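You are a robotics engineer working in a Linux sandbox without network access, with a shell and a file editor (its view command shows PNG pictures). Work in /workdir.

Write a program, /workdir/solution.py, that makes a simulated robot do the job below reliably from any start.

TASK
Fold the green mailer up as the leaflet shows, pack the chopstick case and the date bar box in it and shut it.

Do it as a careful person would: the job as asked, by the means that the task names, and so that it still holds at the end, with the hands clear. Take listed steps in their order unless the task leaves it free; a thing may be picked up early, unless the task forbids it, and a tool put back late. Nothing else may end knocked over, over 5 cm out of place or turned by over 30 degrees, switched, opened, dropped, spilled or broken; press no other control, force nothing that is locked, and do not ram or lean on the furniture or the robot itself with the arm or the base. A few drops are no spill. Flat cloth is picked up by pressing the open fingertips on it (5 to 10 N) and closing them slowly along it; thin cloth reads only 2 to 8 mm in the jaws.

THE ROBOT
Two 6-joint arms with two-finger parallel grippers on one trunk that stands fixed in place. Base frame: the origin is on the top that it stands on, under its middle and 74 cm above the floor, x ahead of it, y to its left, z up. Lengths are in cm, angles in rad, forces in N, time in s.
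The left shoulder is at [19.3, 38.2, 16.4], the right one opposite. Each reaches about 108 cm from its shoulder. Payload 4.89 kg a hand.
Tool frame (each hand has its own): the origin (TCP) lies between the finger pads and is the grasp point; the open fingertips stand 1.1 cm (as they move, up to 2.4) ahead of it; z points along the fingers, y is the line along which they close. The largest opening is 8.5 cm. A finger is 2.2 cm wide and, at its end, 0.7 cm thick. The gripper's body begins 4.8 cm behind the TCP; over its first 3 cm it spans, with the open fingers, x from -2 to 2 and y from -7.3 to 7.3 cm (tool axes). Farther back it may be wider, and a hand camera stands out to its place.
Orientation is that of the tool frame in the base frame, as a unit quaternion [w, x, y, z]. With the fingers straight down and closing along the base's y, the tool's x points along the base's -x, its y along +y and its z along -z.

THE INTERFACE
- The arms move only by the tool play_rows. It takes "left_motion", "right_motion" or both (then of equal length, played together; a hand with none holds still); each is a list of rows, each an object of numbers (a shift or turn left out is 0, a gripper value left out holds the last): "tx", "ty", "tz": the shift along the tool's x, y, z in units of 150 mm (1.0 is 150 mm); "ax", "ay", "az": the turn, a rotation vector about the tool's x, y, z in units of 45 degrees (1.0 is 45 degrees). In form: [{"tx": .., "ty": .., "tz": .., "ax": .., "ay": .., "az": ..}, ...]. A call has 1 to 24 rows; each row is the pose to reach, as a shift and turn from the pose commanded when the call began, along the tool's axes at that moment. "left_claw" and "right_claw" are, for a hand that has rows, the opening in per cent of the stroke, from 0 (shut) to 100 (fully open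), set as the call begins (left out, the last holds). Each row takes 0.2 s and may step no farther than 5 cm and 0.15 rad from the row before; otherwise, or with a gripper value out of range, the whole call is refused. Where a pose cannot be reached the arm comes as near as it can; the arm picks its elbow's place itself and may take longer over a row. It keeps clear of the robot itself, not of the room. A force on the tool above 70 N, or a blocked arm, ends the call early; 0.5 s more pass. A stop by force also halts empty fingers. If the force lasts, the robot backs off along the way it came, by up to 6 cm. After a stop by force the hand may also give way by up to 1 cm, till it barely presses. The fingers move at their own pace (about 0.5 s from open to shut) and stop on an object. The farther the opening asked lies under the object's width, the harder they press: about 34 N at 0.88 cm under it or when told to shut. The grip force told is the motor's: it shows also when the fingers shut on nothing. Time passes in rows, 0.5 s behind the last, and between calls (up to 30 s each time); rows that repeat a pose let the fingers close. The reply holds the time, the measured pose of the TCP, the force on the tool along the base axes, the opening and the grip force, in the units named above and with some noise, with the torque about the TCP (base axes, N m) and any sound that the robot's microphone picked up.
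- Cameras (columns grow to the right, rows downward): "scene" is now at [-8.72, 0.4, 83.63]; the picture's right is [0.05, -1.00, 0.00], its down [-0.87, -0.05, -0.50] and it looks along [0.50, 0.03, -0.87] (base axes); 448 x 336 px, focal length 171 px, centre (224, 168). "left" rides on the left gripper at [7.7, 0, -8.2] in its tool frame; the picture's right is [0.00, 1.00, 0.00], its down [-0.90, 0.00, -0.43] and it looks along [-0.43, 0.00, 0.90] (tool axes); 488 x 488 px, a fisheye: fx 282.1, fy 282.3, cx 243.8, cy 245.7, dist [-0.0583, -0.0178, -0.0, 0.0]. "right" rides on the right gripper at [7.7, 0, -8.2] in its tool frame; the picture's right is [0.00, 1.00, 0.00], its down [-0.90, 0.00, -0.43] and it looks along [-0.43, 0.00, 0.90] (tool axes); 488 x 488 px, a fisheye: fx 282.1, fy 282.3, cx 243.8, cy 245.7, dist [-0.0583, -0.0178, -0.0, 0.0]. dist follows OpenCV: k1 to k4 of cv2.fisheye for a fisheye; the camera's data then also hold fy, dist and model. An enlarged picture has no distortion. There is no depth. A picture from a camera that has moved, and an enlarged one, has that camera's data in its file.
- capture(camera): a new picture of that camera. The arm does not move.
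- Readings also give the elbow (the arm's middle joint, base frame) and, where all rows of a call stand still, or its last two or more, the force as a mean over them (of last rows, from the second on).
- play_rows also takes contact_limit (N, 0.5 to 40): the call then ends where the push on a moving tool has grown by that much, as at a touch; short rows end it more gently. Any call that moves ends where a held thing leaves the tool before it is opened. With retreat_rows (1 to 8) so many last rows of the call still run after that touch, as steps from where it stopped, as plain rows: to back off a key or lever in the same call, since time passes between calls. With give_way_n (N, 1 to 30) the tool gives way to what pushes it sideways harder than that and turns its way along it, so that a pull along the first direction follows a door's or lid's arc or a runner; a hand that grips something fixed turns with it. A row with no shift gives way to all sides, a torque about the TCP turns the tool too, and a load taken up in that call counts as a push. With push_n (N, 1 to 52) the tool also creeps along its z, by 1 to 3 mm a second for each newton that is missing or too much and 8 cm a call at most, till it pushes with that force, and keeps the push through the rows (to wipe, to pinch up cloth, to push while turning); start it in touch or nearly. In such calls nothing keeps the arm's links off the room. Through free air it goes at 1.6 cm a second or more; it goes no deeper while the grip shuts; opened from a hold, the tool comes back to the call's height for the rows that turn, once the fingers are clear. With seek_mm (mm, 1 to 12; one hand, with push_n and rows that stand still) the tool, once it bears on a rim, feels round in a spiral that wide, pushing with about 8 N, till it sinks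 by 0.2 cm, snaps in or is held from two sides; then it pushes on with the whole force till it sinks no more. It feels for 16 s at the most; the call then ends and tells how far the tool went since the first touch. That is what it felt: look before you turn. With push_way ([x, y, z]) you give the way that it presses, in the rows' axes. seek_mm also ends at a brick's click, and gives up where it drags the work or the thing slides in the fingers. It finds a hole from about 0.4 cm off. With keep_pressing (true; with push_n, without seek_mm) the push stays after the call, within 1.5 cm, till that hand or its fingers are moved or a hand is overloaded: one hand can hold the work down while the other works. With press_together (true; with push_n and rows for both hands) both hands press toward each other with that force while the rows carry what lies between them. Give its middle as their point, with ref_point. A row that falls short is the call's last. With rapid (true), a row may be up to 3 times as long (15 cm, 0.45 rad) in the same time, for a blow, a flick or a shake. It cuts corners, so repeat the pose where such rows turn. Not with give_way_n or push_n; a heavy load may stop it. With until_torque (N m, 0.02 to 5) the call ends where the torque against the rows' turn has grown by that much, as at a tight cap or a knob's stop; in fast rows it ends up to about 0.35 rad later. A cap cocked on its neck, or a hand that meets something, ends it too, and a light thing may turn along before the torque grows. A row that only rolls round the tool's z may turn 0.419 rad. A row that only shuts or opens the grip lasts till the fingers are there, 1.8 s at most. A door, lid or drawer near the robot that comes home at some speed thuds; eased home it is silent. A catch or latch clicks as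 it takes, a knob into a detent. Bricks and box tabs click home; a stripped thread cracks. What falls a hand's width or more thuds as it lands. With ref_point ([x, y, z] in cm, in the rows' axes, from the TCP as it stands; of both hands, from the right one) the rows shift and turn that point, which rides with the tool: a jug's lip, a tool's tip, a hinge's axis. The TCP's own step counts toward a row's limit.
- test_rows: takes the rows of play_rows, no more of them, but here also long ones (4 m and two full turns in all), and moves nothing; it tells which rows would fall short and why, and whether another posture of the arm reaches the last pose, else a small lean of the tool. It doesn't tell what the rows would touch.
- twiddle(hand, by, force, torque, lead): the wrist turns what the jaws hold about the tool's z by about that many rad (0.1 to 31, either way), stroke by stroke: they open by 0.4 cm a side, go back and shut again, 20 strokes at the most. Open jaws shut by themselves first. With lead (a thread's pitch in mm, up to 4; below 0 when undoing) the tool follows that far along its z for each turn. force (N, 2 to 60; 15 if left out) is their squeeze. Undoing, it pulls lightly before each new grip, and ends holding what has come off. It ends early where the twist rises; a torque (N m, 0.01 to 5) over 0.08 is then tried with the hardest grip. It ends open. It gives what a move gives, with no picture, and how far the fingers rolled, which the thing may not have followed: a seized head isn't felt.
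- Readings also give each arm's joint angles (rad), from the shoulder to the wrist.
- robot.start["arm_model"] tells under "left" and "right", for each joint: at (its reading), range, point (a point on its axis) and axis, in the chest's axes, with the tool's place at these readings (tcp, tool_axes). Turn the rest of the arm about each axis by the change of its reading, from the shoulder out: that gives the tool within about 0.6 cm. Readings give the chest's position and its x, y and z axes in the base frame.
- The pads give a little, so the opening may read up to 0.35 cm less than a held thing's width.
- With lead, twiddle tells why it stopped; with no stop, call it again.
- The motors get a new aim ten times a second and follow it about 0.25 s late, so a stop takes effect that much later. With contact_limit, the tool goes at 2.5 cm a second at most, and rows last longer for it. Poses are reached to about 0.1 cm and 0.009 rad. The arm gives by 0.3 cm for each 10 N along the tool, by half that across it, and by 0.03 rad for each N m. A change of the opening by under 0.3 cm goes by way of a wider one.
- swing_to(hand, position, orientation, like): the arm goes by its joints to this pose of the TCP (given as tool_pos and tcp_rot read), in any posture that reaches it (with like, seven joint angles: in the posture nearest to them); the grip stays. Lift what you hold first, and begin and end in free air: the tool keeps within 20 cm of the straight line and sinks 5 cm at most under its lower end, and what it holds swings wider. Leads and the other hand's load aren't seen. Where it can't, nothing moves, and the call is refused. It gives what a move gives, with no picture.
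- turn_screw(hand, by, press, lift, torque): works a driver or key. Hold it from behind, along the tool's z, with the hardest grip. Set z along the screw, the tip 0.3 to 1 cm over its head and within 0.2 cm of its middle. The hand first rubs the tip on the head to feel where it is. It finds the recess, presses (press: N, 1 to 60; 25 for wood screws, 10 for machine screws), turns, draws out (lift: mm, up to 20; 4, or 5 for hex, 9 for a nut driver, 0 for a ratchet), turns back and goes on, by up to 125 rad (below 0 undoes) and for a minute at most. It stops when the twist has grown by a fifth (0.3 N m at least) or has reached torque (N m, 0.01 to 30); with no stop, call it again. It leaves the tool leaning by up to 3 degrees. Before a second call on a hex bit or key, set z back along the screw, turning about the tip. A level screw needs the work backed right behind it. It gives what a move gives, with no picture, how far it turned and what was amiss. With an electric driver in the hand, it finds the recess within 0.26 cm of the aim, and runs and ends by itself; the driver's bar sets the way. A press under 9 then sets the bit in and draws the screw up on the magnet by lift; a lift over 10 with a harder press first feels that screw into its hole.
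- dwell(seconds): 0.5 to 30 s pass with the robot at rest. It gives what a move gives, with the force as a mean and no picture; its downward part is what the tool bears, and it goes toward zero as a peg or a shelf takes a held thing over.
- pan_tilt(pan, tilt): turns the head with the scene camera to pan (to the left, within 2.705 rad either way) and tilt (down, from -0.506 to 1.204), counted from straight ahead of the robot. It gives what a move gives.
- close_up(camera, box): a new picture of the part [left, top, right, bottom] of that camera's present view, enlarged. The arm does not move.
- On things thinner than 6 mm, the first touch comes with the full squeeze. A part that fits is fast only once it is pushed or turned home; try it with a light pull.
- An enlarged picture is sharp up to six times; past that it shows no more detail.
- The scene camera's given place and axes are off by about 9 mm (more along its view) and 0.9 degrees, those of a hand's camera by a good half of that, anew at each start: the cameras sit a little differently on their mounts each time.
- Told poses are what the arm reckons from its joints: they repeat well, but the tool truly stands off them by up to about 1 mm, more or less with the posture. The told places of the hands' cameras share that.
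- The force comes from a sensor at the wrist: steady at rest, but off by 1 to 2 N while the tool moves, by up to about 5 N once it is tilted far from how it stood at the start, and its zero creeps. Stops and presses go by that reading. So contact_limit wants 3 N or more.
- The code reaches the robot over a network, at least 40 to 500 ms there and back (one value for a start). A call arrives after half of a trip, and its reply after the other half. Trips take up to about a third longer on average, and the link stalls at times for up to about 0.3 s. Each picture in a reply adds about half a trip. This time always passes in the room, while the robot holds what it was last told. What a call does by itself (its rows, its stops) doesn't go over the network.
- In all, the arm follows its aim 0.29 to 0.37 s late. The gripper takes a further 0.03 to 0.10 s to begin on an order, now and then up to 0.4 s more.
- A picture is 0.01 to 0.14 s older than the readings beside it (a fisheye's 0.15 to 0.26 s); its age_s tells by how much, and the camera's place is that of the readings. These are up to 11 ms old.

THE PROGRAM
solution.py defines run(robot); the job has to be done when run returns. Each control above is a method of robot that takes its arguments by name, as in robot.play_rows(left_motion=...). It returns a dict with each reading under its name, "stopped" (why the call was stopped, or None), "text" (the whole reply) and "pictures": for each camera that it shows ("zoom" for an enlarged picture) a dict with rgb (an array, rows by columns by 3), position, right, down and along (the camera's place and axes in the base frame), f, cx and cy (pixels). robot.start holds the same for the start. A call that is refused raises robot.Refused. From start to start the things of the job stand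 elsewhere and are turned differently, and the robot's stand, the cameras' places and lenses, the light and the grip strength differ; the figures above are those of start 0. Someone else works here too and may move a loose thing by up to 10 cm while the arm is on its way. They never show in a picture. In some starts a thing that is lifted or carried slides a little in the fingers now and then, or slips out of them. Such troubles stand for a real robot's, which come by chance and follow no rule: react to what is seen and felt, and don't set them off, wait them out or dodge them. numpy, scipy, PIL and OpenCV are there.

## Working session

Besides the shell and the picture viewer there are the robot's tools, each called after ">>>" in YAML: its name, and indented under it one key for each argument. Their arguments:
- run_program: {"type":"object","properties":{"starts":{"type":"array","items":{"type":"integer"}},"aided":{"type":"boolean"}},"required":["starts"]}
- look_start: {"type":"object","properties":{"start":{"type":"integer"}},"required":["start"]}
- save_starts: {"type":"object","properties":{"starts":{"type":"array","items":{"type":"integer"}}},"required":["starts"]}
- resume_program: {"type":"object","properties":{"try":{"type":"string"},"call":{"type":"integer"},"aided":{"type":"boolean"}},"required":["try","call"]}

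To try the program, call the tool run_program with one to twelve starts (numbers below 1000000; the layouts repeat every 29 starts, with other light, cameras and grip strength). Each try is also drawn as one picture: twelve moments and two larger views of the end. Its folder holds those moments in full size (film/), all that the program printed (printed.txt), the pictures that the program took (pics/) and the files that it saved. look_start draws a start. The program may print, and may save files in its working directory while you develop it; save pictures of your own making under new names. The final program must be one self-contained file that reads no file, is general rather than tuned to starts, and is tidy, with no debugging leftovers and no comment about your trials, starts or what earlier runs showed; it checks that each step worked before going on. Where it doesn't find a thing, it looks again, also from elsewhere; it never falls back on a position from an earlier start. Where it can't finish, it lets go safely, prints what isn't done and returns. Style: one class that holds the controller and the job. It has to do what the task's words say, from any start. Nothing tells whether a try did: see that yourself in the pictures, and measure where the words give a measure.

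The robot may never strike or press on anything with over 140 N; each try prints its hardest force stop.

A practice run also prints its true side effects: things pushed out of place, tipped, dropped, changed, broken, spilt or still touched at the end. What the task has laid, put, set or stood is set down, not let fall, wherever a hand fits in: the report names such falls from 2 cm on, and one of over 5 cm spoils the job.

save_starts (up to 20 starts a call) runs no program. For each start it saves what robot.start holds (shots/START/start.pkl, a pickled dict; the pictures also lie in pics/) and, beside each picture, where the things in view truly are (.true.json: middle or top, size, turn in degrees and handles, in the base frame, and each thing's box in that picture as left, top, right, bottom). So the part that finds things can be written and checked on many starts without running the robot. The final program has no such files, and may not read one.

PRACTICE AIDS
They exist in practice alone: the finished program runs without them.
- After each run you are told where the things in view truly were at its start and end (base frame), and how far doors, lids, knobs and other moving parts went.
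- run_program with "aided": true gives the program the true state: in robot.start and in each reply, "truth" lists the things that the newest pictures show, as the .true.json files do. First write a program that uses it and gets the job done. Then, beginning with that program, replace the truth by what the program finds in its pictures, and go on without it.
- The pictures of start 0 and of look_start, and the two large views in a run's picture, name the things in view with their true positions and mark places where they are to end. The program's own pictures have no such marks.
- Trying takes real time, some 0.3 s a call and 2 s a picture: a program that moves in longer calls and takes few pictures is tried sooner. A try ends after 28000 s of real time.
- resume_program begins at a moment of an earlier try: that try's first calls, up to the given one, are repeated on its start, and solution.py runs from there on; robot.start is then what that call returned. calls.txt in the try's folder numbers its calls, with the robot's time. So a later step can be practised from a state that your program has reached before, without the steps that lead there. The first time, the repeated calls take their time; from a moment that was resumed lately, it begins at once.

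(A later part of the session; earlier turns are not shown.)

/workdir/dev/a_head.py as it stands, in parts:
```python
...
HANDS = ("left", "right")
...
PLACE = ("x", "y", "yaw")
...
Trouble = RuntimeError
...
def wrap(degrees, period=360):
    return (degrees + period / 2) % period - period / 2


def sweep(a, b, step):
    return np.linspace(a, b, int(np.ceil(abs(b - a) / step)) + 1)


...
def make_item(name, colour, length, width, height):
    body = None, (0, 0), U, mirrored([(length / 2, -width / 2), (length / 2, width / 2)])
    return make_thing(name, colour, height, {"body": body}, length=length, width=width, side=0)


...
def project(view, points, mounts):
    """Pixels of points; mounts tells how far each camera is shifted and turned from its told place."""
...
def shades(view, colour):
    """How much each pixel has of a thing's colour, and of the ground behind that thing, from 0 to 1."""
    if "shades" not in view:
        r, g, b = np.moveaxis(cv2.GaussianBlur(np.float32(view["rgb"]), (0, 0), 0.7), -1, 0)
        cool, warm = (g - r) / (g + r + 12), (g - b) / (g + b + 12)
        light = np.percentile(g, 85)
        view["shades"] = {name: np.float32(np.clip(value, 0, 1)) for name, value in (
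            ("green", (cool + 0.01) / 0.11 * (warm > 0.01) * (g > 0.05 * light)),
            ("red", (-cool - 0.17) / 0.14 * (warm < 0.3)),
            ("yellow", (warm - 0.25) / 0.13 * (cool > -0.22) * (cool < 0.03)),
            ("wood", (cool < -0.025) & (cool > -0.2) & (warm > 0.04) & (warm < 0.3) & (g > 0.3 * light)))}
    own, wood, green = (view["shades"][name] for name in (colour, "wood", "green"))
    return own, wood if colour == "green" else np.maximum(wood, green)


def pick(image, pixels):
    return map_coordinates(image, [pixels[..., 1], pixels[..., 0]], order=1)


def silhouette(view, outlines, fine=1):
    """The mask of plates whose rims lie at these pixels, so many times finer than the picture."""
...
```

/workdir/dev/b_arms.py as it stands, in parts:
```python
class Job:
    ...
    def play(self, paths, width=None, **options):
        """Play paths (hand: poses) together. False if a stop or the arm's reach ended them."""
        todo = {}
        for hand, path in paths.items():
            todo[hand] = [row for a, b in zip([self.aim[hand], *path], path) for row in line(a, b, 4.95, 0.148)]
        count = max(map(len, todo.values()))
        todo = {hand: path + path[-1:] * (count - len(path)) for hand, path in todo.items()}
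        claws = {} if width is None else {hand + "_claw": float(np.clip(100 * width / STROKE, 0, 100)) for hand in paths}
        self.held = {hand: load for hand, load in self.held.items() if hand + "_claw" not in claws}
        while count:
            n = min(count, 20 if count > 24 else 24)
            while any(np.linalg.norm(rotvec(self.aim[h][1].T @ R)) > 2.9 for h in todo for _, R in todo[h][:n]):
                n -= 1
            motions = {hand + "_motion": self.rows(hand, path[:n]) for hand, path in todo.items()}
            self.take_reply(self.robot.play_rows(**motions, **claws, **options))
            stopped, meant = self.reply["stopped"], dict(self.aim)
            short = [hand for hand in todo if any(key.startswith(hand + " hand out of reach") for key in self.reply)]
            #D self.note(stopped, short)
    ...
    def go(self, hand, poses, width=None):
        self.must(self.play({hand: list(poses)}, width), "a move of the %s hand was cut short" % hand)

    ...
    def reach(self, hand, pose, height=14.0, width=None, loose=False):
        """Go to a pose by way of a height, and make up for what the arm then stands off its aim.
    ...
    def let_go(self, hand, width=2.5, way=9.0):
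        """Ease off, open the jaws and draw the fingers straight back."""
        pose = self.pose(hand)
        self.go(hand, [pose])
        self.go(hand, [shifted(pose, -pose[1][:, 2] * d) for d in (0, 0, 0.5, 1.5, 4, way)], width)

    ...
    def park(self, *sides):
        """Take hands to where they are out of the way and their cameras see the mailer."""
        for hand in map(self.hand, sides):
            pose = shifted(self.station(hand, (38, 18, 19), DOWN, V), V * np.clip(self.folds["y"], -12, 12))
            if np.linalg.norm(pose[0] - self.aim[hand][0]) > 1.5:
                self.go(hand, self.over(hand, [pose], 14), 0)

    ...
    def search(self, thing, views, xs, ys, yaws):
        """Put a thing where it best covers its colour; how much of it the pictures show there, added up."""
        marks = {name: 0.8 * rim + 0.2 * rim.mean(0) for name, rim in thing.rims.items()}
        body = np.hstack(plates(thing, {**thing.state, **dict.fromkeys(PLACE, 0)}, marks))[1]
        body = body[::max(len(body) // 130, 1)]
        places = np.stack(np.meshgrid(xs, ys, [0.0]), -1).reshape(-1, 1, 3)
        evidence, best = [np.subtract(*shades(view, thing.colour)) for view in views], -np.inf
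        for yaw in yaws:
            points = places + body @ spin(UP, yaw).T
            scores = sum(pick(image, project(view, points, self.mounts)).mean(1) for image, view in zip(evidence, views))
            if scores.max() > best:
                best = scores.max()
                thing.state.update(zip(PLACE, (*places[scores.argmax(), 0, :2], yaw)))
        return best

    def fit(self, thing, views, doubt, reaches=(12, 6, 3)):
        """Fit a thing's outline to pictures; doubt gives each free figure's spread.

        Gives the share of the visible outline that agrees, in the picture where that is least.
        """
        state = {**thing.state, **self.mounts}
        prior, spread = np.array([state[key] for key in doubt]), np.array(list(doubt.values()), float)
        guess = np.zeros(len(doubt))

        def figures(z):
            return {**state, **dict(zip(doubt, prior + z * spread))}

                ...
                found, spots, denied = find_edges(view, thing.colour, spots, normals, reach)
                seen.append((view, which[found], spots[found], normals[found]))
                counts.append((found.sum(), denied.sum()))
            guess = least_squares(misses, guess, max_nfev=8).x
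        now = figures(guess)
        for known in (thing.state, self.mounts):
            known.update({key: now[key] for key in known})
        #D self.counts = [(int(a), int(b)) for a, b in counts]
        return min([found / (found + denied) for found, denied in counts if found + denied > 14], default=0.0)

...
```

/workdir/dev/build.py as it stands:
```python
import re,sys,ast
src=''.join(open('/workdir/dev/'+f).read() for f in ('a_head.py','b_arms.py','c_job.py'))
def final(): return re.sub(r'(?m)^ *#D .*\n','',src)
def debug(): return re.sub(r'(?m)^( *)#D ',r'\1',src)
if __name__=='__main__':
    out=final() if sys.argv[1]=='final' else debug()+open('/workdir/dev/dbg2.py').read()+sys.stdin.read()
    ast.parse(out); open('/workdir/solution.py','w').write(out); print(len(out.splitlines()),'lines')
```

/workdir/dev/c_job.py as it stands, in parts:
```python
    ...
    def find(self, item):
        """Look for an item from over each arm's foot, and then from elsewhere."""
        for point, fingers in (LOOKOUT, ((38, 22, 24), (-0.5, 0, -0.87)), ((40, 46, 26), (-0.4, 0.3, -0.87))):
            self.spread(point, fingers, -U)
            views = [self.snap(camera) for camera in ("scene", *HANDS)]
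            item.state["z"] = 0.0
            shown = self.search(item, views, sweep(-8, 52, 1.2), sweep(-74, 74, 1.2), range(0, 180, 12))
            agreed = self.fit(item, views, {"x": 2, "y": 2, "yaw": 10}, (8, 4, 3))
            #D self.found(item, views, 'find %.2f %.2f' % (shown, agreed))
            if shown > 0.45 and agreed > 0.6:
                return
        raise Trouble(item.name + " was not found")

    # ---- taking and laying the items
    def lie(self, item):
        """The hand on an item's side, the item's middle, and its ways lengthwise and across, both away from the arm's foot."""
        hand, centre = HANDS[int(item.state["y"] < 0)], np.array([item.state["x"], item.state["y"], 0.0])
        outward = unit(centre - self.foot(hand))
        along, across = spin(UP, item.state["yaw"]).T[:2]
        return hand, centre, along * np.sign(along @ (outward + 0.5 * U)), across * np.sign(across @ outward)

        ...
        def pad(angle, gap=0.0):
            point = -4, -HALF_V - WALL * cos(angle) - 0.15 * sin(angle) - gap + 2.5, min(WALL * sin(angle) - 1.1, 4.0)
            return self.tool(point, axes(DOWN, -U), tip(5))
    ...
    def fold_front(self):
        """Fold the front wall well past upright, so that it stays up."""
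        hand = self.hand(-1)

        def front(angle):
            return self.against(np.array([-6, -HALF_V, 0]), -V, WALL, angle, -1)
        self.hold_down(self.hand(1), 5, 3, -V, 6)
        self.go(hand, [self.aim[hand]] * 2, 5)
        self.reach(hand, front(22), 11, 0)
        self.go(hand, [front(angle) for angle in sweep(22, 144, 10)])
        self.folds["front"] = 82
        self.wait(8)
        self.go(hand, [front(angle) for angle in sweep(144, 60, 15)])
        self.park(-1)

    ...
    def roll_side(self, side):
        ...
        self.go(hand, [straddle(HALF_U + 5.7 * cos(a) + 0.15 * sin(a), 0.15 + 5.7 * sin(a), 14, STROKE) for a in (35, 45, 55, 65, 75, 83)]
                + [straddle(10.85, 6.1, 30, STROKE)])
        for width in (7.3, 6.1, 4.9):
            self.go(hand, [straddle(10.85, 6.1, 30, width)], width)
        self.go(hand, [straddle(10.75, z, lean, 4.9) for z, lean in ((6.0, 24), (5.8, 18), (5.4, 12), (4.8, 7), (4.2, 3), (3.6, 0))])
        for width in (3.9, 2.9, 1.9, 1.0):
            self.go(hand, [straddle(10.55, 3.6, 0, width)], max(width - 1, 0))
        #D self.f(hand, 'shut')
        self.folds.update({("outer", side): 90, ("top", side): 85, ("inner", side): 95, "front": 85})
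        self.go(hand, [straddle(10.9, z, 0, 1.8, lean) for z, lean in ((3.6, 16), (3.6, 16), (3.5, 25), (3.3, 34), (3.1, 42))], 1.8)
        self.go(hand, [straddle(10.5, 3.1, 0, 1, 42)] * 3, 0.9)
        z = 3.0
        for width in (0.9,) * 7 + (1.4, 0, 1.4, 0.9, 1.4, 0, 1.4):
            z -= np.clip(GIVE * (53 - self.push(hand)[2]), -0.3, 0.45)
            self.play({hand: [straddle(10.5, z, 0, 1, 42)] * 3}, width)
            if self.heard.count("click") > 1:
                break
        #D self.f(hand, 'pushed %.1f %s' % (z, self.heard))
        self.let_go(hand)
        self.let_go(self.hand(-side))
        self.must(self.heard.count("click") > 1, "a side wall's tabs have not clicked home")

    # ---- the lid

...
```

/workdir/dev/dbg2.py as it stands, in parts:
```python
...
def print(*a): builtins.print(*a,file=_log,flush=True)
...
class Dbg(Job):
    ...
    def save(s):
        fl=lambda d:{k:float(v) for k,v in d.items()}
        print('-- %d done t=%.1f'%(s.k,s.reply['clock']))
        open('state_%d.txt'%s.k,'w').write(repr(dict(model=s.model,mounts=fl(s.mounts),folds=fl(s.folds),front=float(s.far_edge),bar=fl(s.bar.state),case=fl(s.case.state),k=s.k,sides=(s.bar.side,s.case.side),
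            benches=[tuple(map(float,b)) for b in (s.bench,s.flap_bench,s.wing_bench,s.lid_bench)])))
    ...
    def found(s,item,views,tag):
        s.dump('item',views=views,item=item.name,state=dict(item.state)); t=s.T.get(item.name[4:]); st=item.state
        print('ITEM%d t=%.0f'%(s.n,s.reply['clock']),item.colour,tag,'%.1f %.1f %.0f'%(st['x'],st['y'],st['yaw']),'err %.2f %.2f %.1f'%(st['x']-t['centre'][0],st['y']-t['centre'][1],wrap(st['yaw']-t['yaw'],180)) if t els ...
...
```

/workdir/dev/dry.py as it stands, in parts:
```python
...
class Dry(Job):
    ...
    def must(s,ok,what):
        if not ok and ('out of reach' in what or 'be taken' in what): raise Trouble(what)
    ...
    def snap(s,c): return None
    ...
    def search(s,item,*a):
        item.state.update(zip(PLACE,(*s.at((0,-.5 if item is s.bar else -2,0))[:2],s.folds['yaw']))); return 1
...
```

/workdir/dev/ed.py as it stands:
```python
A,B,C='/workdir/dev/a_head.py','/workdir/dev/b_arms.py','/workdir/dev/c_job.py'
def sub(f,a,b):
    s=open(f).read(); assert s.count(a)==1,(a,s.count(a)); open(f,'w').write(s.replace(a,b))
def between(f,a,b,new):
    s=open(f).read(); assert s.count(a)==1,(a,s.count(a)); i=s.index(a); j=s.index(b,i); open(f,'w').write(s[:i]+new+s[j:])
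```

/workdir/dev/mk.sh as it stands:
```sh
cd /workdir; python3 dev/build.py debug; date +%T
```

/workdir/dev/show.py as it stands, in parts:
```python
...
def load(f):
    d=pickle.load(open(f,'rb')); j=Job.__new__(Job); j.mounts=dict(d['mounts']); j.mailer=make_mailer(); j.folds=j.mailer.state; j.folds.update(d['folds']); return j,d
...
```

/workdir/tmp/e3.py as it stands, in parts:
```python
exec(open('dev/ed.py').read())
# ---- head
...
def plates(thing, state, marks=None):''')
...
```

```bash
cd /workdir && cut -c1-190 runs/043_start31/log.txt | sed -e 's/  */ /g' | sed -n '1,200p' | grep -v "^ITEM\|plan\|shove" ; grep -v "ITEM.*yellow find" runs/043_start46/log.txt | cut -c1-150 | sed -n 1,14p; grep ITEM runs/043_start45/log.txt | cut -c1-150 | head -4
```

```text
LOOK1 t=18 24.6 -4.6 109.4 err [-0.11 0.09]-0.6 ag 1.00 [(176, 0), (222, 0), (322, 0)] 
-- 0 done t=17.9
LOOK7 t=82 24.5 -4.6 109.4 err [-0.08 0.08]-0.6 ag 0.97 [(351, 0), (134, 0), (134, 4)] front:1/0 back:0/-0 
-- 1 done t=82.5
LOOK8 t=90 24.6 -4.6 109.4 err [-0.08 0.07]-0.6 ag 0.98 [(272, 0), (124, 3)] 
pried off 0.02 twist 0 r [ 2.5 -11.1 5.7] F [-3. -9. 7.] w 0.0
STOP stopped in row 3 (left hand): the held thing left the tool; the commanded pose is now the measured one
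STOP stopped in row 3 (left hand): the held thing left the tool; the commanded pose is now the measured one
STOP stopped in row 3 (left hand): the held thing left the tool; the commanded pose is now the measured one
LOOK9 t=210 29.9 -0.2 89.7 err [-0.15 -0.03]-0.3 ag 0.89 [(199, 1), (135, 0), (121, 15)] front:87/ back:64/ 
-- 2 done t=209.5
steady r [-6.4 -0. 0.2] F [-5. 3. 22.] w 7.32
STOP stopped in row 3 (right hand): the held thing left the tool; the commanded pose is now the measured one
LOOK10 t=250 29.9 -0.2 89.7 err [-0.14 -0.02]-0.3 ag 0.98 [(242, 1), (123, 2), (96, 1)] front:78/ back:61/ fe+:109/92 be+:94/88 
-- 3 done t=249.7
steady l [ 6.5 -0. 0.3] F [ 4. 2. 21.] w 7.25
STOP stopped in row 3 (left hand): the held thing left the tool; the commanded pose is now the measured one
LOOK11 t=289 29.9 -0.3 89.7 err [-0.06 -0.05]-0.3 ag 0.98 [(290, 0), (115, 2), (109, 1)] front:80/76 back:48/ fe+:109/92 be+:94/88 fe-:97/91 be-:95/86 
-- 4 done t=288.9
steady l [ 6.5 -0. 0.2] F [ 5. 2. 24.] w 7.32
pried off -0.18 twist 0 r [-22.2 -0. 5.7] F [-9. 5. 9.] w 0.0
pried off 0.08 twist 0 r [-15.2 0. 6.3] F [-4. 1. 2.] w 0.0
STOP stopped in row 3 (left hand): the held thing left the tool; the commanded pose is now the measured one
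LOOK12 t=346 29.8 -0.3 89.0 err [-0.11 0.01]0.0 ag 0.86 [(250, 0), (119, 1), (51, 8)] front:85/81 back:50/ fe+:109/92 be+:94/88 fe-:97/91 be-:95/86 o-:47/46 i-:81/84 
-- 5 done t=345.5
ear up l [10. 2.5 0.5] F [ 4. 2. 24.] w 0.29
shut r [-9.9 2.6 3.5] F [ 3. -0. -3.] w 0.92
STOP stopped in row 3 (right hand): the held thing left the tool; the commanded pose is now the measured one
 !! heard click, click
pushed 1.2 click, click r [-10. 2.4 2.1] F [-3. 3. 35.] w 0.96
LOOK13 t=405 29.7 -0.4 88.2 err [-0.1 0.03]-0.8 ag 0.93 [(145, 0), (125, 0), (71, 5)] front:88/ back:89/ fe+:109/92 fe-:97/90 be-:95/90 o-:90/90 
-- 6 done t=405.2
steady r [-10. -1.5 4.2] F [-3. -4. 20.] w 0.96
pried off -0.07 twist 0 l [22.1 0. 5.4] F [3. 0. 1.] w 0.0
pried off 0.04 twist 0 l [15.1 -0. 6.2] F [ 2. -0. -0.] w 0.0
LOOK14 t=455 42.8 -8.4 121.6 err [12.13 -1.4 ]121.6 tilt 31 ag 0.02 LOST [(4, 132), (0, 9), (1, 47)] front:100/84 back:101/88 fe+:109/92 o+:120/ i+:84/ fe-:97/90 be-:95/90 
Starting a step again: the mailer is not as it should be
TROUBLE t=455 ['look:605', 'must:263']
 l [24.6 -9.5 16.5] F [ 1. 1. -0.] w 0.0
 r [-5.9 9.3 16.6] F [ 0. 1. -0.] w 0.96
 t=455 err [12.13 -1.4 ]121.6 tilt 31 front:84 back:88 fe+:92 be+:89 fe-:90 be-:90 
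 !! heard thud, thud
LOOK15 t=467 46.0 -20.4 136.0 err [28.64 8.92]-9.0 tilt 128 ag 0.07 LOST [(14, 175), (0, 0), (18, 165)] front:120/ back:80/ o+:134/ i+:130/ c [ 4.6 29.8 1. ] 38
Stopped because the mailer is not as it should be. Not done: crease a side wall; roll a side wall over its ears; pack the date bar box; pack the chopstick case; fold the flap; fold in the wi
TROUBLE t=467 ['do:1327', 'do:1283', 'look:605', 'must:263']
 l [ 35.1 -25. 25.4] F [ 1. -0. 0.] w 0.0
 r [ 4.7 6.7 25.6] F [0. 1. 0.] w 0.0
 t=467 err [28.64 8.92]-9.0 tilt 128 c [ 4.6 29.8 1. ] 38
END t=480
LOOK1 t=21 28.3 -8.7 63.7 err [-0.03  0.07]-0.3 ag 0.99  [(182, 0), (248, 3), (326, 0)]  
-- 0 done t=20.8
  plan yellow left [ 0.89 -0.46] 25 0
ITEM3 t=35 yellow hover 0.90 3.1 21.0 156 err -0.06 -0.03 -0.2 [(28, 3)]
  plan yellow left [1. 0.] 25 0
ITEM5 t=56 red find 0.62 1.00 18.7 -42.2 93 err -0.10 0.11 -0.4 [(0, 7), (0, 0), (42, 0)]
  shove red [ 0.36 -7.99] [ 0.8  -8.87]
ITEM6 t=78 red find 0.00 0.00 6.4 72.8 156 err -12.50 123.71 65.0 [(0, 2), (0, 0), (0, 0)]
ITEM7 t=82 red find 0.35 1.00 18.6 -51.1 90 err -0.28 -0.22 -1.0 [(0, 2), (0, 0), (42, 0)]
ITEM8 t=87 red find 0.39 1.00 18.9 -50.7 90 err -0.04 0.18 -0.9 [(0, 8), (0, 0), (46, 0)]
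Starting a step again: the chopstick case was not found
TROUBLE t=87 ['clear_bench:768', 'ready:754', 'find:650']
 l [54.4 15.  23.9] F [ 0. -1. -0.] w 0.0
 r [-29.3 -26.4  24. ] F [0. 1. 0.] w 0.0
ITEM2 t=26 yellow find 0.18 0.13 32.8 35.9 33 err -0.11 -0.02 0.1 [(7, 47), (41, 0), (0, 0)]
ITEM3 t=30 yellow find 0.19 0.08 32.7 36.0 33 err -0.22 0.06 0.3 [(4, 45), (41, 0), (0, 0)]
ITEM4 t=35 yellow find 0.54 0.45 32.7 35.8 33 err -0.23 -0.10 0.2 [(17, 21), (44, 0), (0, 0)]
ITEM6 t=61 yellow find 0.18 0.15 32.7 35.9 33 err -0.15 0.02 0.0 [(8, 44), (42, 0), (0, 0)]
```

View /workdir/runs/043_start31/film.png

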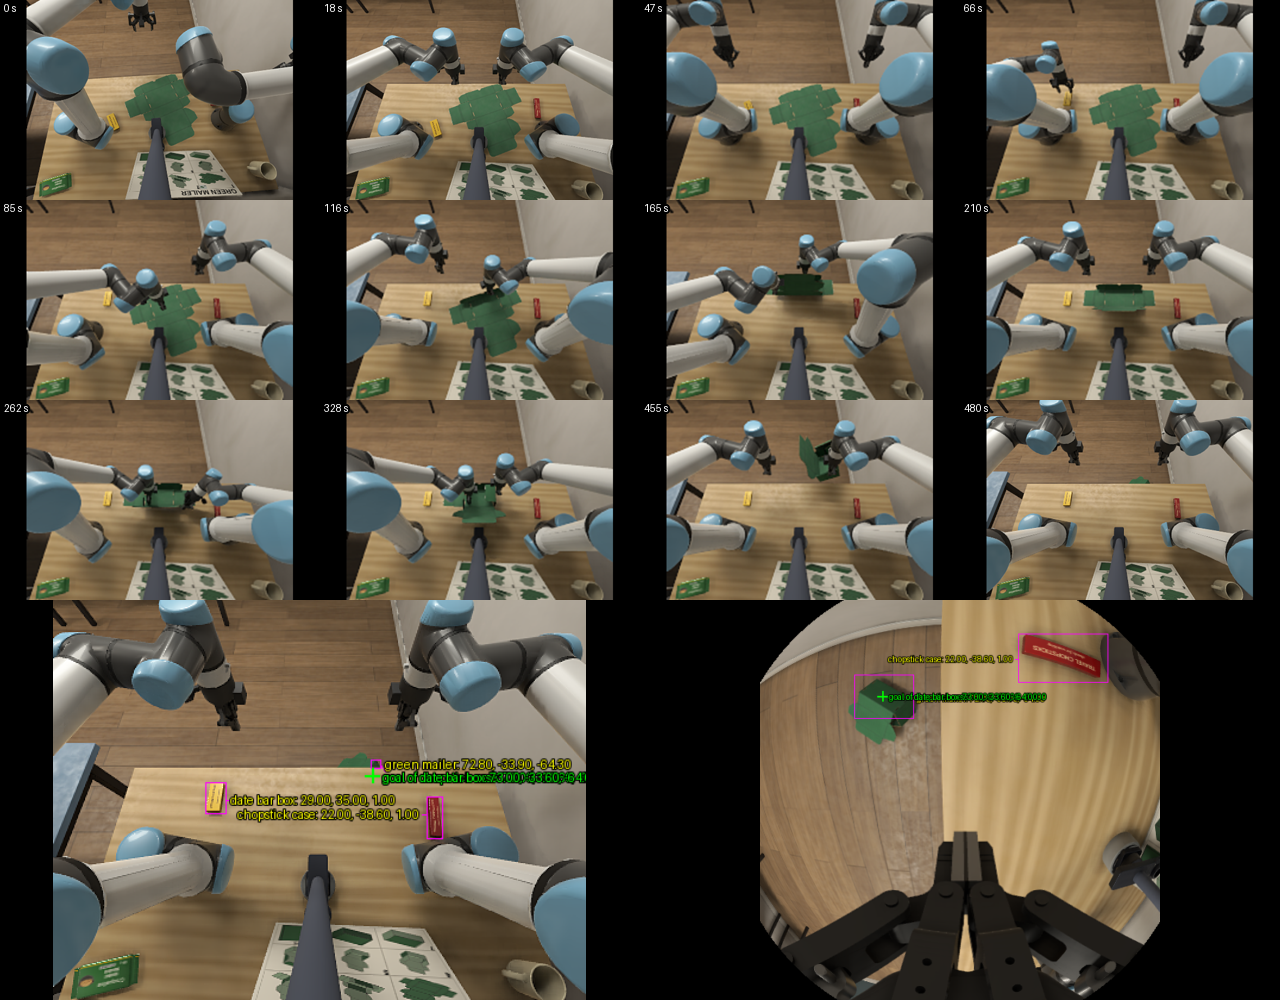

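```bash
cd /workdir && for k in 29 56; do grep -B2 -A9 "^STOP.*70 N" runs/043_start$k/log.txt | cut -c1-170 | sed -e 's/  */ /g'| grep -v "stops so far"; echo; done; grep -A6 "^TROUBLE t=86" runs/043_start47/log.txt | cut -c1-170; grep -B3 "^Starting" runs/043_start47/log.txt | head -4 | cut -c1-170;  grep -B4 -A12 "tabs have not" runs/043_start43/log.txt | cut -c1-190| sed -e 's/  */ /g'; ls runs/043_start29 runs/043_start29/film
```

```text
STOP stopped in row 3 (left hand): the held thing left the tool; the commanded pose is now the measured one
STOP stopped in row 3 (left hand): the held thing left the tool; the commanded pose is now the measured one
STOP stopped in row 3 (left hand): the force on the tool passed its limit at 70 N (the readings are from after the 
Starting a step again: a move of the right hand was cut short
TROUBLE t=168 ['fold_walls:997', 'fold_front:978', 'reach:409', 'go:389', 'must:263']
 l [4.9 3. 0.4] F [ 1. -0. 4.] w 5.9
 r [-4.1 -6.5 6.3] F [-3. -2. 0.] w 0.32
 t=168 err [0.1 0. ]0.0 tilt 1 front:87 

STOP stopped in row 3 (left hand): the held thing left the tool; the commanded pose is now the measured one
STOP stopped in row 15 (left hand): the held thing left the tool; the commanded pose is now the measured one
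STOP stopped in row 1 (right hand): the force on the tool passed its limit at 70 N (the readings are from after the
Starting a step again: a move of the right hand was cut short
TROUBLE t=165 ['fold_walls:997', 'fold_front:978', 'reach:413', 'go:389', 'must:263']
 l [ 5.1 2.9 -0.3] F [-1. -0. 5.] w 6.21
 r [ -5.9 -14.2 2.8] F [-1. -2. -1.] w 0.32
 t=165 err [-0.5 16. ]91.0 tilt 27 front:88 back:33 o-:-41 i-:5 

TROUBLE t=86 ['fold_walls:990', 'fetch:910', 'pinch:399', 'note_load:344', 'must:263']
 l [3.4 2.  0.6] F [ 2.  2. 21.] w 6.24
 r [-4.  -6.4  4. ] F [-0.  0.  0.] w 0.0
  t=86 err [0.15 0.01]-0.2 front:3 
STOP stopped in row 1 (left hand): the held thing left the tool; the commanded pose is now the measured one
LOOK8 t=98 28.4 -6.5 124.8 err [0.09 0.05]-0.2 ag 1.00  [(384, 0), (150, 0), (271, 0)] front:4/3 back:0/0 
LOOK9 t=108 28.4 -6.4 124.7 err [0.11 0.02]-0.3 ag 1.00  [(300, 0), (192, 0)]  
-- 1 done t=57.4
LOOK7 t=64 28.5 -6.2 124.8 err [0.1  0.02]-0.2 ag 1.00  [(294, 0), (189, 0)]  
pried off -0.27 twist 10 r [  2.5 -10.7   5.5] F [-0. -0. -0.] w 0.0
Starting a step again: the front wall is not in the jaws
shut r [-10. 2.7 3.5] F [ 3. -1. -1.] w 0.91
STOP stopped in row 3 (right hand): the held thing left the tool; the commanded pose is now the measured one
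STOP stopped in row 3 (right hand): the held thing left the tool; the commanded pose is now the measured one
pushed 0.8 r [-9.8 2.3 2.2] F [-5. 7. 57.] w 1.37
Starting a step again: a side wall's tabs have not clicked home
TROUBLE t=375 ['roll_side:1128', 'must:263']
 l [9.9 0.9 9.3] F [-1. -1. -0.] w 2.49
 r [-9.9 -3.4 9.1] F [ 0. -0. 2.] w 2.49
 t=375 err [ 0.12 -0.17]0.1 fe+:92 be+:89 fe-:86 be-:87 o-:50 t-:34 i-:78 
LOOK12 t=389 29.7 -0.1 88.3 err [-0.05 0.03]-0.7 ag 0.80 [(143, 35), (141, 15), (62, 12)] front:85/ back:70/ fe+:100/92 be+:94/89 fe-:99/86 be-:98/87 o-:49/50 t-:85/34 i-:95/78 
GLANCE t=396 ag 0.79 moved 0.0 err [-0.03 0.01]-1.0 [(105, 28)] fe+:100/92 fe-:99/86 t-:85/34 i-:95/78
ear up l [10. 2.4 0.4] F [ 4. 2. 23.] w 0.29
STOP stopped in row 1 (right hand): the held thing left the tool; the commanded pose is now the measured one
shut r [-9.9 2.7 3.5] F [ 6. -1. -2.] w 0.91
STOP stopped in row 3 (right hand): the held thing left the tool; the commanded pose is now the measured one
 !! heard click, click
pushed 1.2 click, click r [-10. 2.5 2.1] F [-2. 6. 38.] w 1.01
runs/043_start29:
calls.txt
film
film.png
item02.pkl
item03.pkl
item04.pkl
item05.pkl
item06.pkl
log.txt
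look01.pkl
look07.pkl
look08.pkl
look09.pkl
look10.pkl
look11.pkl
look12.pkl
look13.pkl
look14.pkl
look15.pkl
look16.pkl
look17.pkl
look18.pkl
pics
printed.txt
solution.py
state_0.txt
state_1.txt
state_2.txt
state_3.txt
state_4.txt
state_5.txt
state_6.txt

runs/043_start29/film:
00_0s.png
01_22s.png
02_48s.png
03_79s.png
04_106s.png
05_134s.png
06_168s.png
07_202s.png
08_255s.png
09_350s.png
10_434s.png
11_498s.png
```

```bash
cd /workdir && cat > tmp/c1.py <<'EOF'
import pickle,sys,glob,numpy as np
sys.path.insert(0,'/workdir/dev'); import build
exec(build.final())
np.set_printoptions(precision=2,suppress=True,linewidth=200)
def feats(px):
    r,g,b=np.float32(px).T
    return np.median((g-r)/(g+r+12)),np.median((g-b)/(g+b+12)),np.median(g)
for D in sorted(glob.glob('runs/043_*')):
    out=[]
    for col,name,dims in (('yellow','date bar box',(10.5,4.6,2)),('red','chopstick case',(14,3.4,1.9))):
        for f in sorted(glob.glob(D+'/item*.pkl')):
            d=pickle.load(open(f,'rb'))
            if name not in d['item'] or len(d['views'])<3 or name not in d['T']: continue
            t=d['T'][name]; it=make_item(name,col,*dims); it.state.update(zip(PLACE,(*t['centre'][:2],t['yaw'])))
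            for v in d['views']:
                if v['camera']!='scene' and v['camera']!=HANDS[t['centre'][1]<0]: continue
                m=silhouette(v,[project(v,fc,d['mounts']) for fc in plates(it,it.state)])
                inn=cv2.erode(m,np.ones((3,3),np.uint8))>0; ring=(cv2.dilate(m,np.ones((13,13),np.uint8))>0)&~(cv2.dilate(m,np.ones((7,7),np.uint8))>0)
                out.append('%s%s %5.2f %5.2f %3.0f /%5.2f %5.2f %3.0f'%(col[0],v['camera'][0],*feats(v['rgb'][inn]),*feats(v['rgb'][ring])))
            break
    print(D[-2:],' | '.join(out))
EOF
python3 tmp/c1.py; python3 - <<'EOF'
import pickle,numpy as np
from PIL import Image
ims=[]
for f in ('runs/043_start45/item02.pkl','runs/043_start46/item06.pkl'):
    d=pickle.load(open('/workdir/'+f,'rb'))
    ims.append(np.hstack([np.pad(v['rgb'],((0,488-v['rgb'].shape[0]),(0,0),(0,0))) for v in d['views']]))
Image.fromarray(np.vstack(ims)).save('/workdir/tmp/m.png')
EOF
```

```text
29 ys -0.02  0.03 166 /-0.08  0.13 134 | yl -0.12  0.52 167 /-0.11  0.17 121 | rs -0.03  0.02 183 /-0.03  0.04 135 | rr -0.59  0.11  24 /-0.13  0.19  92
31 ys -0.00  0.12  98 /-0.07  0.14 105 | yl -0.09  0.46 152 /-0.08  0.18 105 | rs -0.00  0.03 152 /-0.01  0.05 133 | rr -0.58  0.09  31 /-0.09  0.17 112
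38 ys -0.05  0.07  78 /-0.05  0.07  84 | yl -0.15  0.56 133 /-0.15  0.21 101 | rs -0.61  0.13  15 /-0.12  0.18  87 | rr -0.49  0.13  28 /-0.14  0.20  88
39 ys -0.02  0.03  90 /-0.03  0.03  90 | yl -0.11  0.50 139 /-0.10  0.16 107 | rs -0.41  0.08  37 /-0.10  0.14  93 | rr -0.46  0.10  36 /-0.12  0.19 103
41 ys -0.10  0.39 146 /-0.08  0.15 138 | yl -0.13  0.53 146 /-0.12  0.18 108 | rs -0.34  0.12  36 /-0.10  0.18  91 | rr -0.34  0.08  43 /-0.09  0.16  66
42 ys -0.11  0.48  73 /-0.08  0.15  66 | yl -0.10  0.42  99 /-0.09  0.17  84 | rs -0.00  0.02 105 /-0.01  0.03 112 | rr -0.50  0.08  28 /-0.08  0.15  97
43 ys -0.02  0.03 122 /-0.10  0.14 110 | yl -0.11  0.53 141 /-0.10  0.18  98 | rs -0.04  0.04 141 /-0.03  0.05 108 | rr -0.42  0.08  34 /-0.07  0.16  93
45 ys -0.09  0.26 196 /-0.09  0.13 150 | yl -0.11  0.50 199 /-0.10  0.15 144
46 ys -0.12  0.47 118 /-0.10  0.17 102 | yl -0.12  0.45 105 /-0.10  0.17 108 | rs -0.02  0.05 121 /-0.03  0.05 110 | rr -0.47  0.11  26 /-0.09  0.17  80
47 ys -0.08  0.38 130 /-0.06  0.11 107 | yl -0.08  0.45 135 /-0.07  0.15 104 | rs  0.12 -0.06  75 / 0.01  0.01 104 | rr -0.47  0.07  30 /-0.07  0.15  98
55 ys -0.10  0.28 180 /-0.10  0.17 144 | yl -0.13  0.56 150 /-0.12  0.20 108 | rs -0.03  0.04 147 /-0.11  0.18 117 | rr -0.52  0.14  28 /-0.11  0.21  99
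56 ys -0.12  0.46 130 /-0.10  0.14 104 | yl -0.09  0.35 144 /-0.07  0.14 117 | rs -0.43  0.06  43 /-0.09  0.14 138 | rr -0.59  0.13  35 /-0.17  0.19 112
```

View /workdir/tmp/m.png

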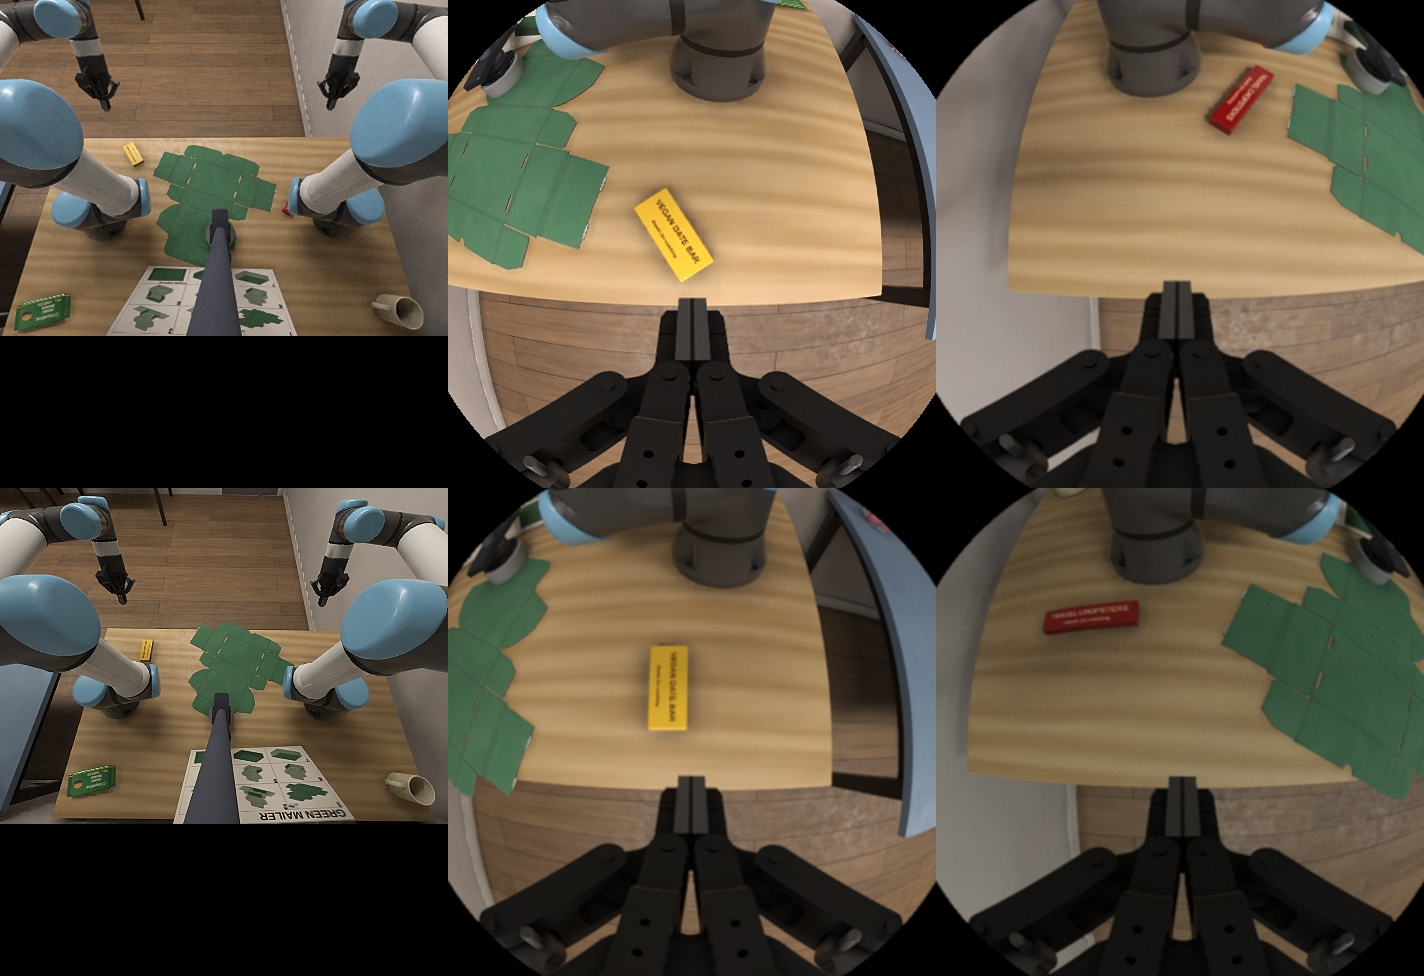

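```bash
cd /workdir && python3 - <<'EOF'
exec(open('dev/ed.py').read())
sub(B,'''        self.held = {hand: load for hand, load in self.held.items() if hand + "_claw" not in claws}
''','''        self.held = {hand: load for hand, load in self.held.items() if hand not in paths or (width or 0) < load[1]}
''')
sub(B,'''        for hand in map(self.hand, sides):
            pose =''','''        for hand in map(self.hand, sides):
            if hand in self.held:
                self.let_go(hand, 3.5)
            pose =''')
sub(B,"scores = sum(pick(image, project(view, points, self.mounts)).mean(1) for image, view in zip(evidence, views))",
      "scores = sum(pick(image, project(view, points, self.mounts)).mean(1).clip(0) for image, view in zip(evidence, views))")
sub(C,'''            views = [self.snap(camera) for camera in ("scene", *HANDS)]
            item.state["z"] = 0.0
            shown = self.search(item, views, sweep(-8, 52, 1.2), sweep(-74, 74, 1.2), range(0, 180, 12))
            agreed = self.fit(item, views, {"x": 2, "y": 2, "yaw": 10}, (8, 4, 3))
            #D self.found(item, views, 'find %.2f %.2f' % (shown, agreed))
            if shown > 0.45 and agreed > 0.6:
''','''            views = {hand: self.snap(hand) for hand in HANDS}
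            item.state["z"] = 0.0
            shown = self.search(item, list(views.values()), sweep(-8, 52, 1.2), sweep(-74, 74, 1.2), range(0, 180, 12))
            agreed = self.fit(item, [views[self.lie(item)[0]]], {"x": 2, "y": 2, "yaw": 10}, (8, 4, 3))
            #D self.found(item, views.values(), 'find %.2f %.2f' % (shown, agreed))
            if shown > 0.3 and agreed > 0.6:
''')
sub(A,'("yellow", (warm - 0.25) / 0.13 *','("yellow", (warm - 0.24) / 0.11 *')
sub(C,'''        self.go(hand, [self.aim[hand]] * 2, 5)
        self.reach(hand, front(22), 11, 0)''','''        self.let_go(hand, 5, 7)
        self.reach(hand, front(22), 11, 0)''')
sub(C,'''        self.folds.update({("outer", side): 90, ("top", side): 85, ("inner", side): 95, "front": 85})
''','')
sub(C,'''        self.must(self.heard.count("click") > 1, "a side wall's tabs have not clicked home")
''','''        self.must(self.heard.count("click") > 1, "a side wall's tabs have not clicked home")
        self.folds.update({("outer", side): 90, ("top", side): 85, ("inner", side): 95, "front": 85})
''')
EOF
cat > tmp/c2.py <<'EOF'
import pickle,sys,glob,numpy as np
sys.path.insert(0,'/workdir/dev'); import build
exec(build.final())
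class R: start=pickle.load(open('/workdir/shots/0/start.pkl','rb'))
b=Job(R); res=[]
for f in sorted(glob.glob('runs/04[13]_*/item*.pkl')):
    d=pickle.load(open(f,'rb'))
    if len(d['views'])<3: continue
    it=b.bar if 'bar' in d['item'] else b.case; t=d['T'].get(it.name[4:])
    if not t: continue
    b.mounts=d['mounts']; views={v['camera']:v for v in d['views'][1:]}
    shown=b.search(it,list(views.values()),sweep(-8,52,1.2),sweep(-74,74,1.2),range(0,180,12))
    ag=b.fit(it,[views[b.lie(it)[0]]],{"x":2,"y":2,"yaw":10},(8,4,3))
    e=np.hypot(it.state['x']-t['centre'][0],it.state['y']-t['centre'][1]); res.append((shown,ag,e,abs(wrap(it.state['yaw']-t['yaw'],180))))
    if shown<0.5 or ag<0.8 or e>0.6: print(f,it.colour,t['centre'],np.round(res[-1],2))
res=np.array(res); print(len(res),res.min(0),res.max(0))
EOF
time python3 tmp/c2.py
```

```text
runs/041_start17/item02.pkl yellow [3.2, 21.0, 1.0] [0.98 0.71 1.51 0.81]
runs/041_start19/item08.pkl red [28.9, -35.0, 1.0] [0.29 1.   0.11 0.02]
runs/041_start19/item20.pkl red [28.9, -35.0, 1.0] [0.31 1.   0.06 0.04]
runs/041_start7/item02.pkl yellow [1.8, 28.1, 1.0] [0.45 0.59 4.7  0.79]
runs/041_start7/item04.pkl yellow [-3.4, 26.0, 1.0] [0.65 0.04 3.26 2.38]
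runs/041_start7/item11.pkl red [29.1, -35.0, 1.0] [0.38 0.84 1.43 0.07]
runs/041_start7/item23.pkl red [29.1, -35.0, 1.0] [0.38 1.   0.11 0.2 ]
runs/043_start39/item08.pkl red [29.0, -35.0, 1.0] [0.4  0.77 0.98 0.35]
runs/043_start41/item03.pkl red [3.7, -27.5, 1.0] [0.47 0.7  4.02 0.  ]
runs/043_start41/item06.pkl red [28.9, -35.0, 1.0] [0.35 1.   0.14 0.32]
runs/043_start42/item02.pkl yellow [4.8, 26.1, 1.0] [0.67 0.74 2.56 2.28]
runs/043_start46/item02.pkl yellow [3.2, 21.0, 1.0] [0.64 0.74 0.34 0.57]
102 [0.28926176 0.04166667 0.01431299 0.00134689] [1.67277455 1.         4.69749505 2.38267316]
real	0m58.100s
user	0m49.505s
sys	0m8.741s
```

```bash
cd /workdir && python3 - <<'EOF'
exec(open('dev/ed.py').read())
between(C,'''            views = {hand: self.snap(hand) for hand in HANDS}''','''                return
        raise Trouble(item.name + " was not found")''','''            views = [self.snap(camera) for camera in ("scene", *HANDS)]
            item.state["z"] = 0.0
            self.search(item, views, sweep(-8, 52, 1.2), sweep(-74, 74, 1.2), range(0, 180, 12))
            agreed = self.fit(item, views, {"x": 2, "y": 2, "yaw": 10}, (8, 4, 3), max)
            #D self.found(item, views, 'find %.2f' % agreed)
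            if agreed > 0.65:
''')
sub(B,"def fit(self, thing, views, doubt, reaches=(12, 6, 3)):","def fit(self, thing, views, doubt, reaches=(12, 6, 3), which_picture=min):")
sub(B,"Gives the share of the visible outline that agrees, in the picture where that is least.","Gives the share of the visible outline that agrees, in the worst picture or in the best.")
sub(B,"return min([found / (found + denied)","return which_picture([found / (found + denied)")
s=open('tmp/c2.py').read()
s=s.replace("d['views'][1:]}","d['views']}").replace('[views[b.lie(it)[0]]],{"x":2,"y":2,"yaw":10},(8,4,3))','list(views.values()),{"x":2,"y":2,"yaw":10},(8,4,3),max)').replace("shown<0.5 or ","")
open('tmp/c2.py','w').write(s)
EOF
time python3 tmp/c2.py
```

```text
runs/041_start7/item02.pkl yellow [1.8, 28.1, 1.0] [1.08 1.   0.89 0.61]
102 [0.57012129 0.96551724 0.00987823 0.0052796 ] [1.91410089 1.         0.88592208 3.70055054]
real	1m25.284s
user	1m12.018s
sys	0m13.038s
```

```bash
cd /workdir && bash dev/mk.sh < tmp/full.txt
```

```text
1376 lines
20:08:30
```

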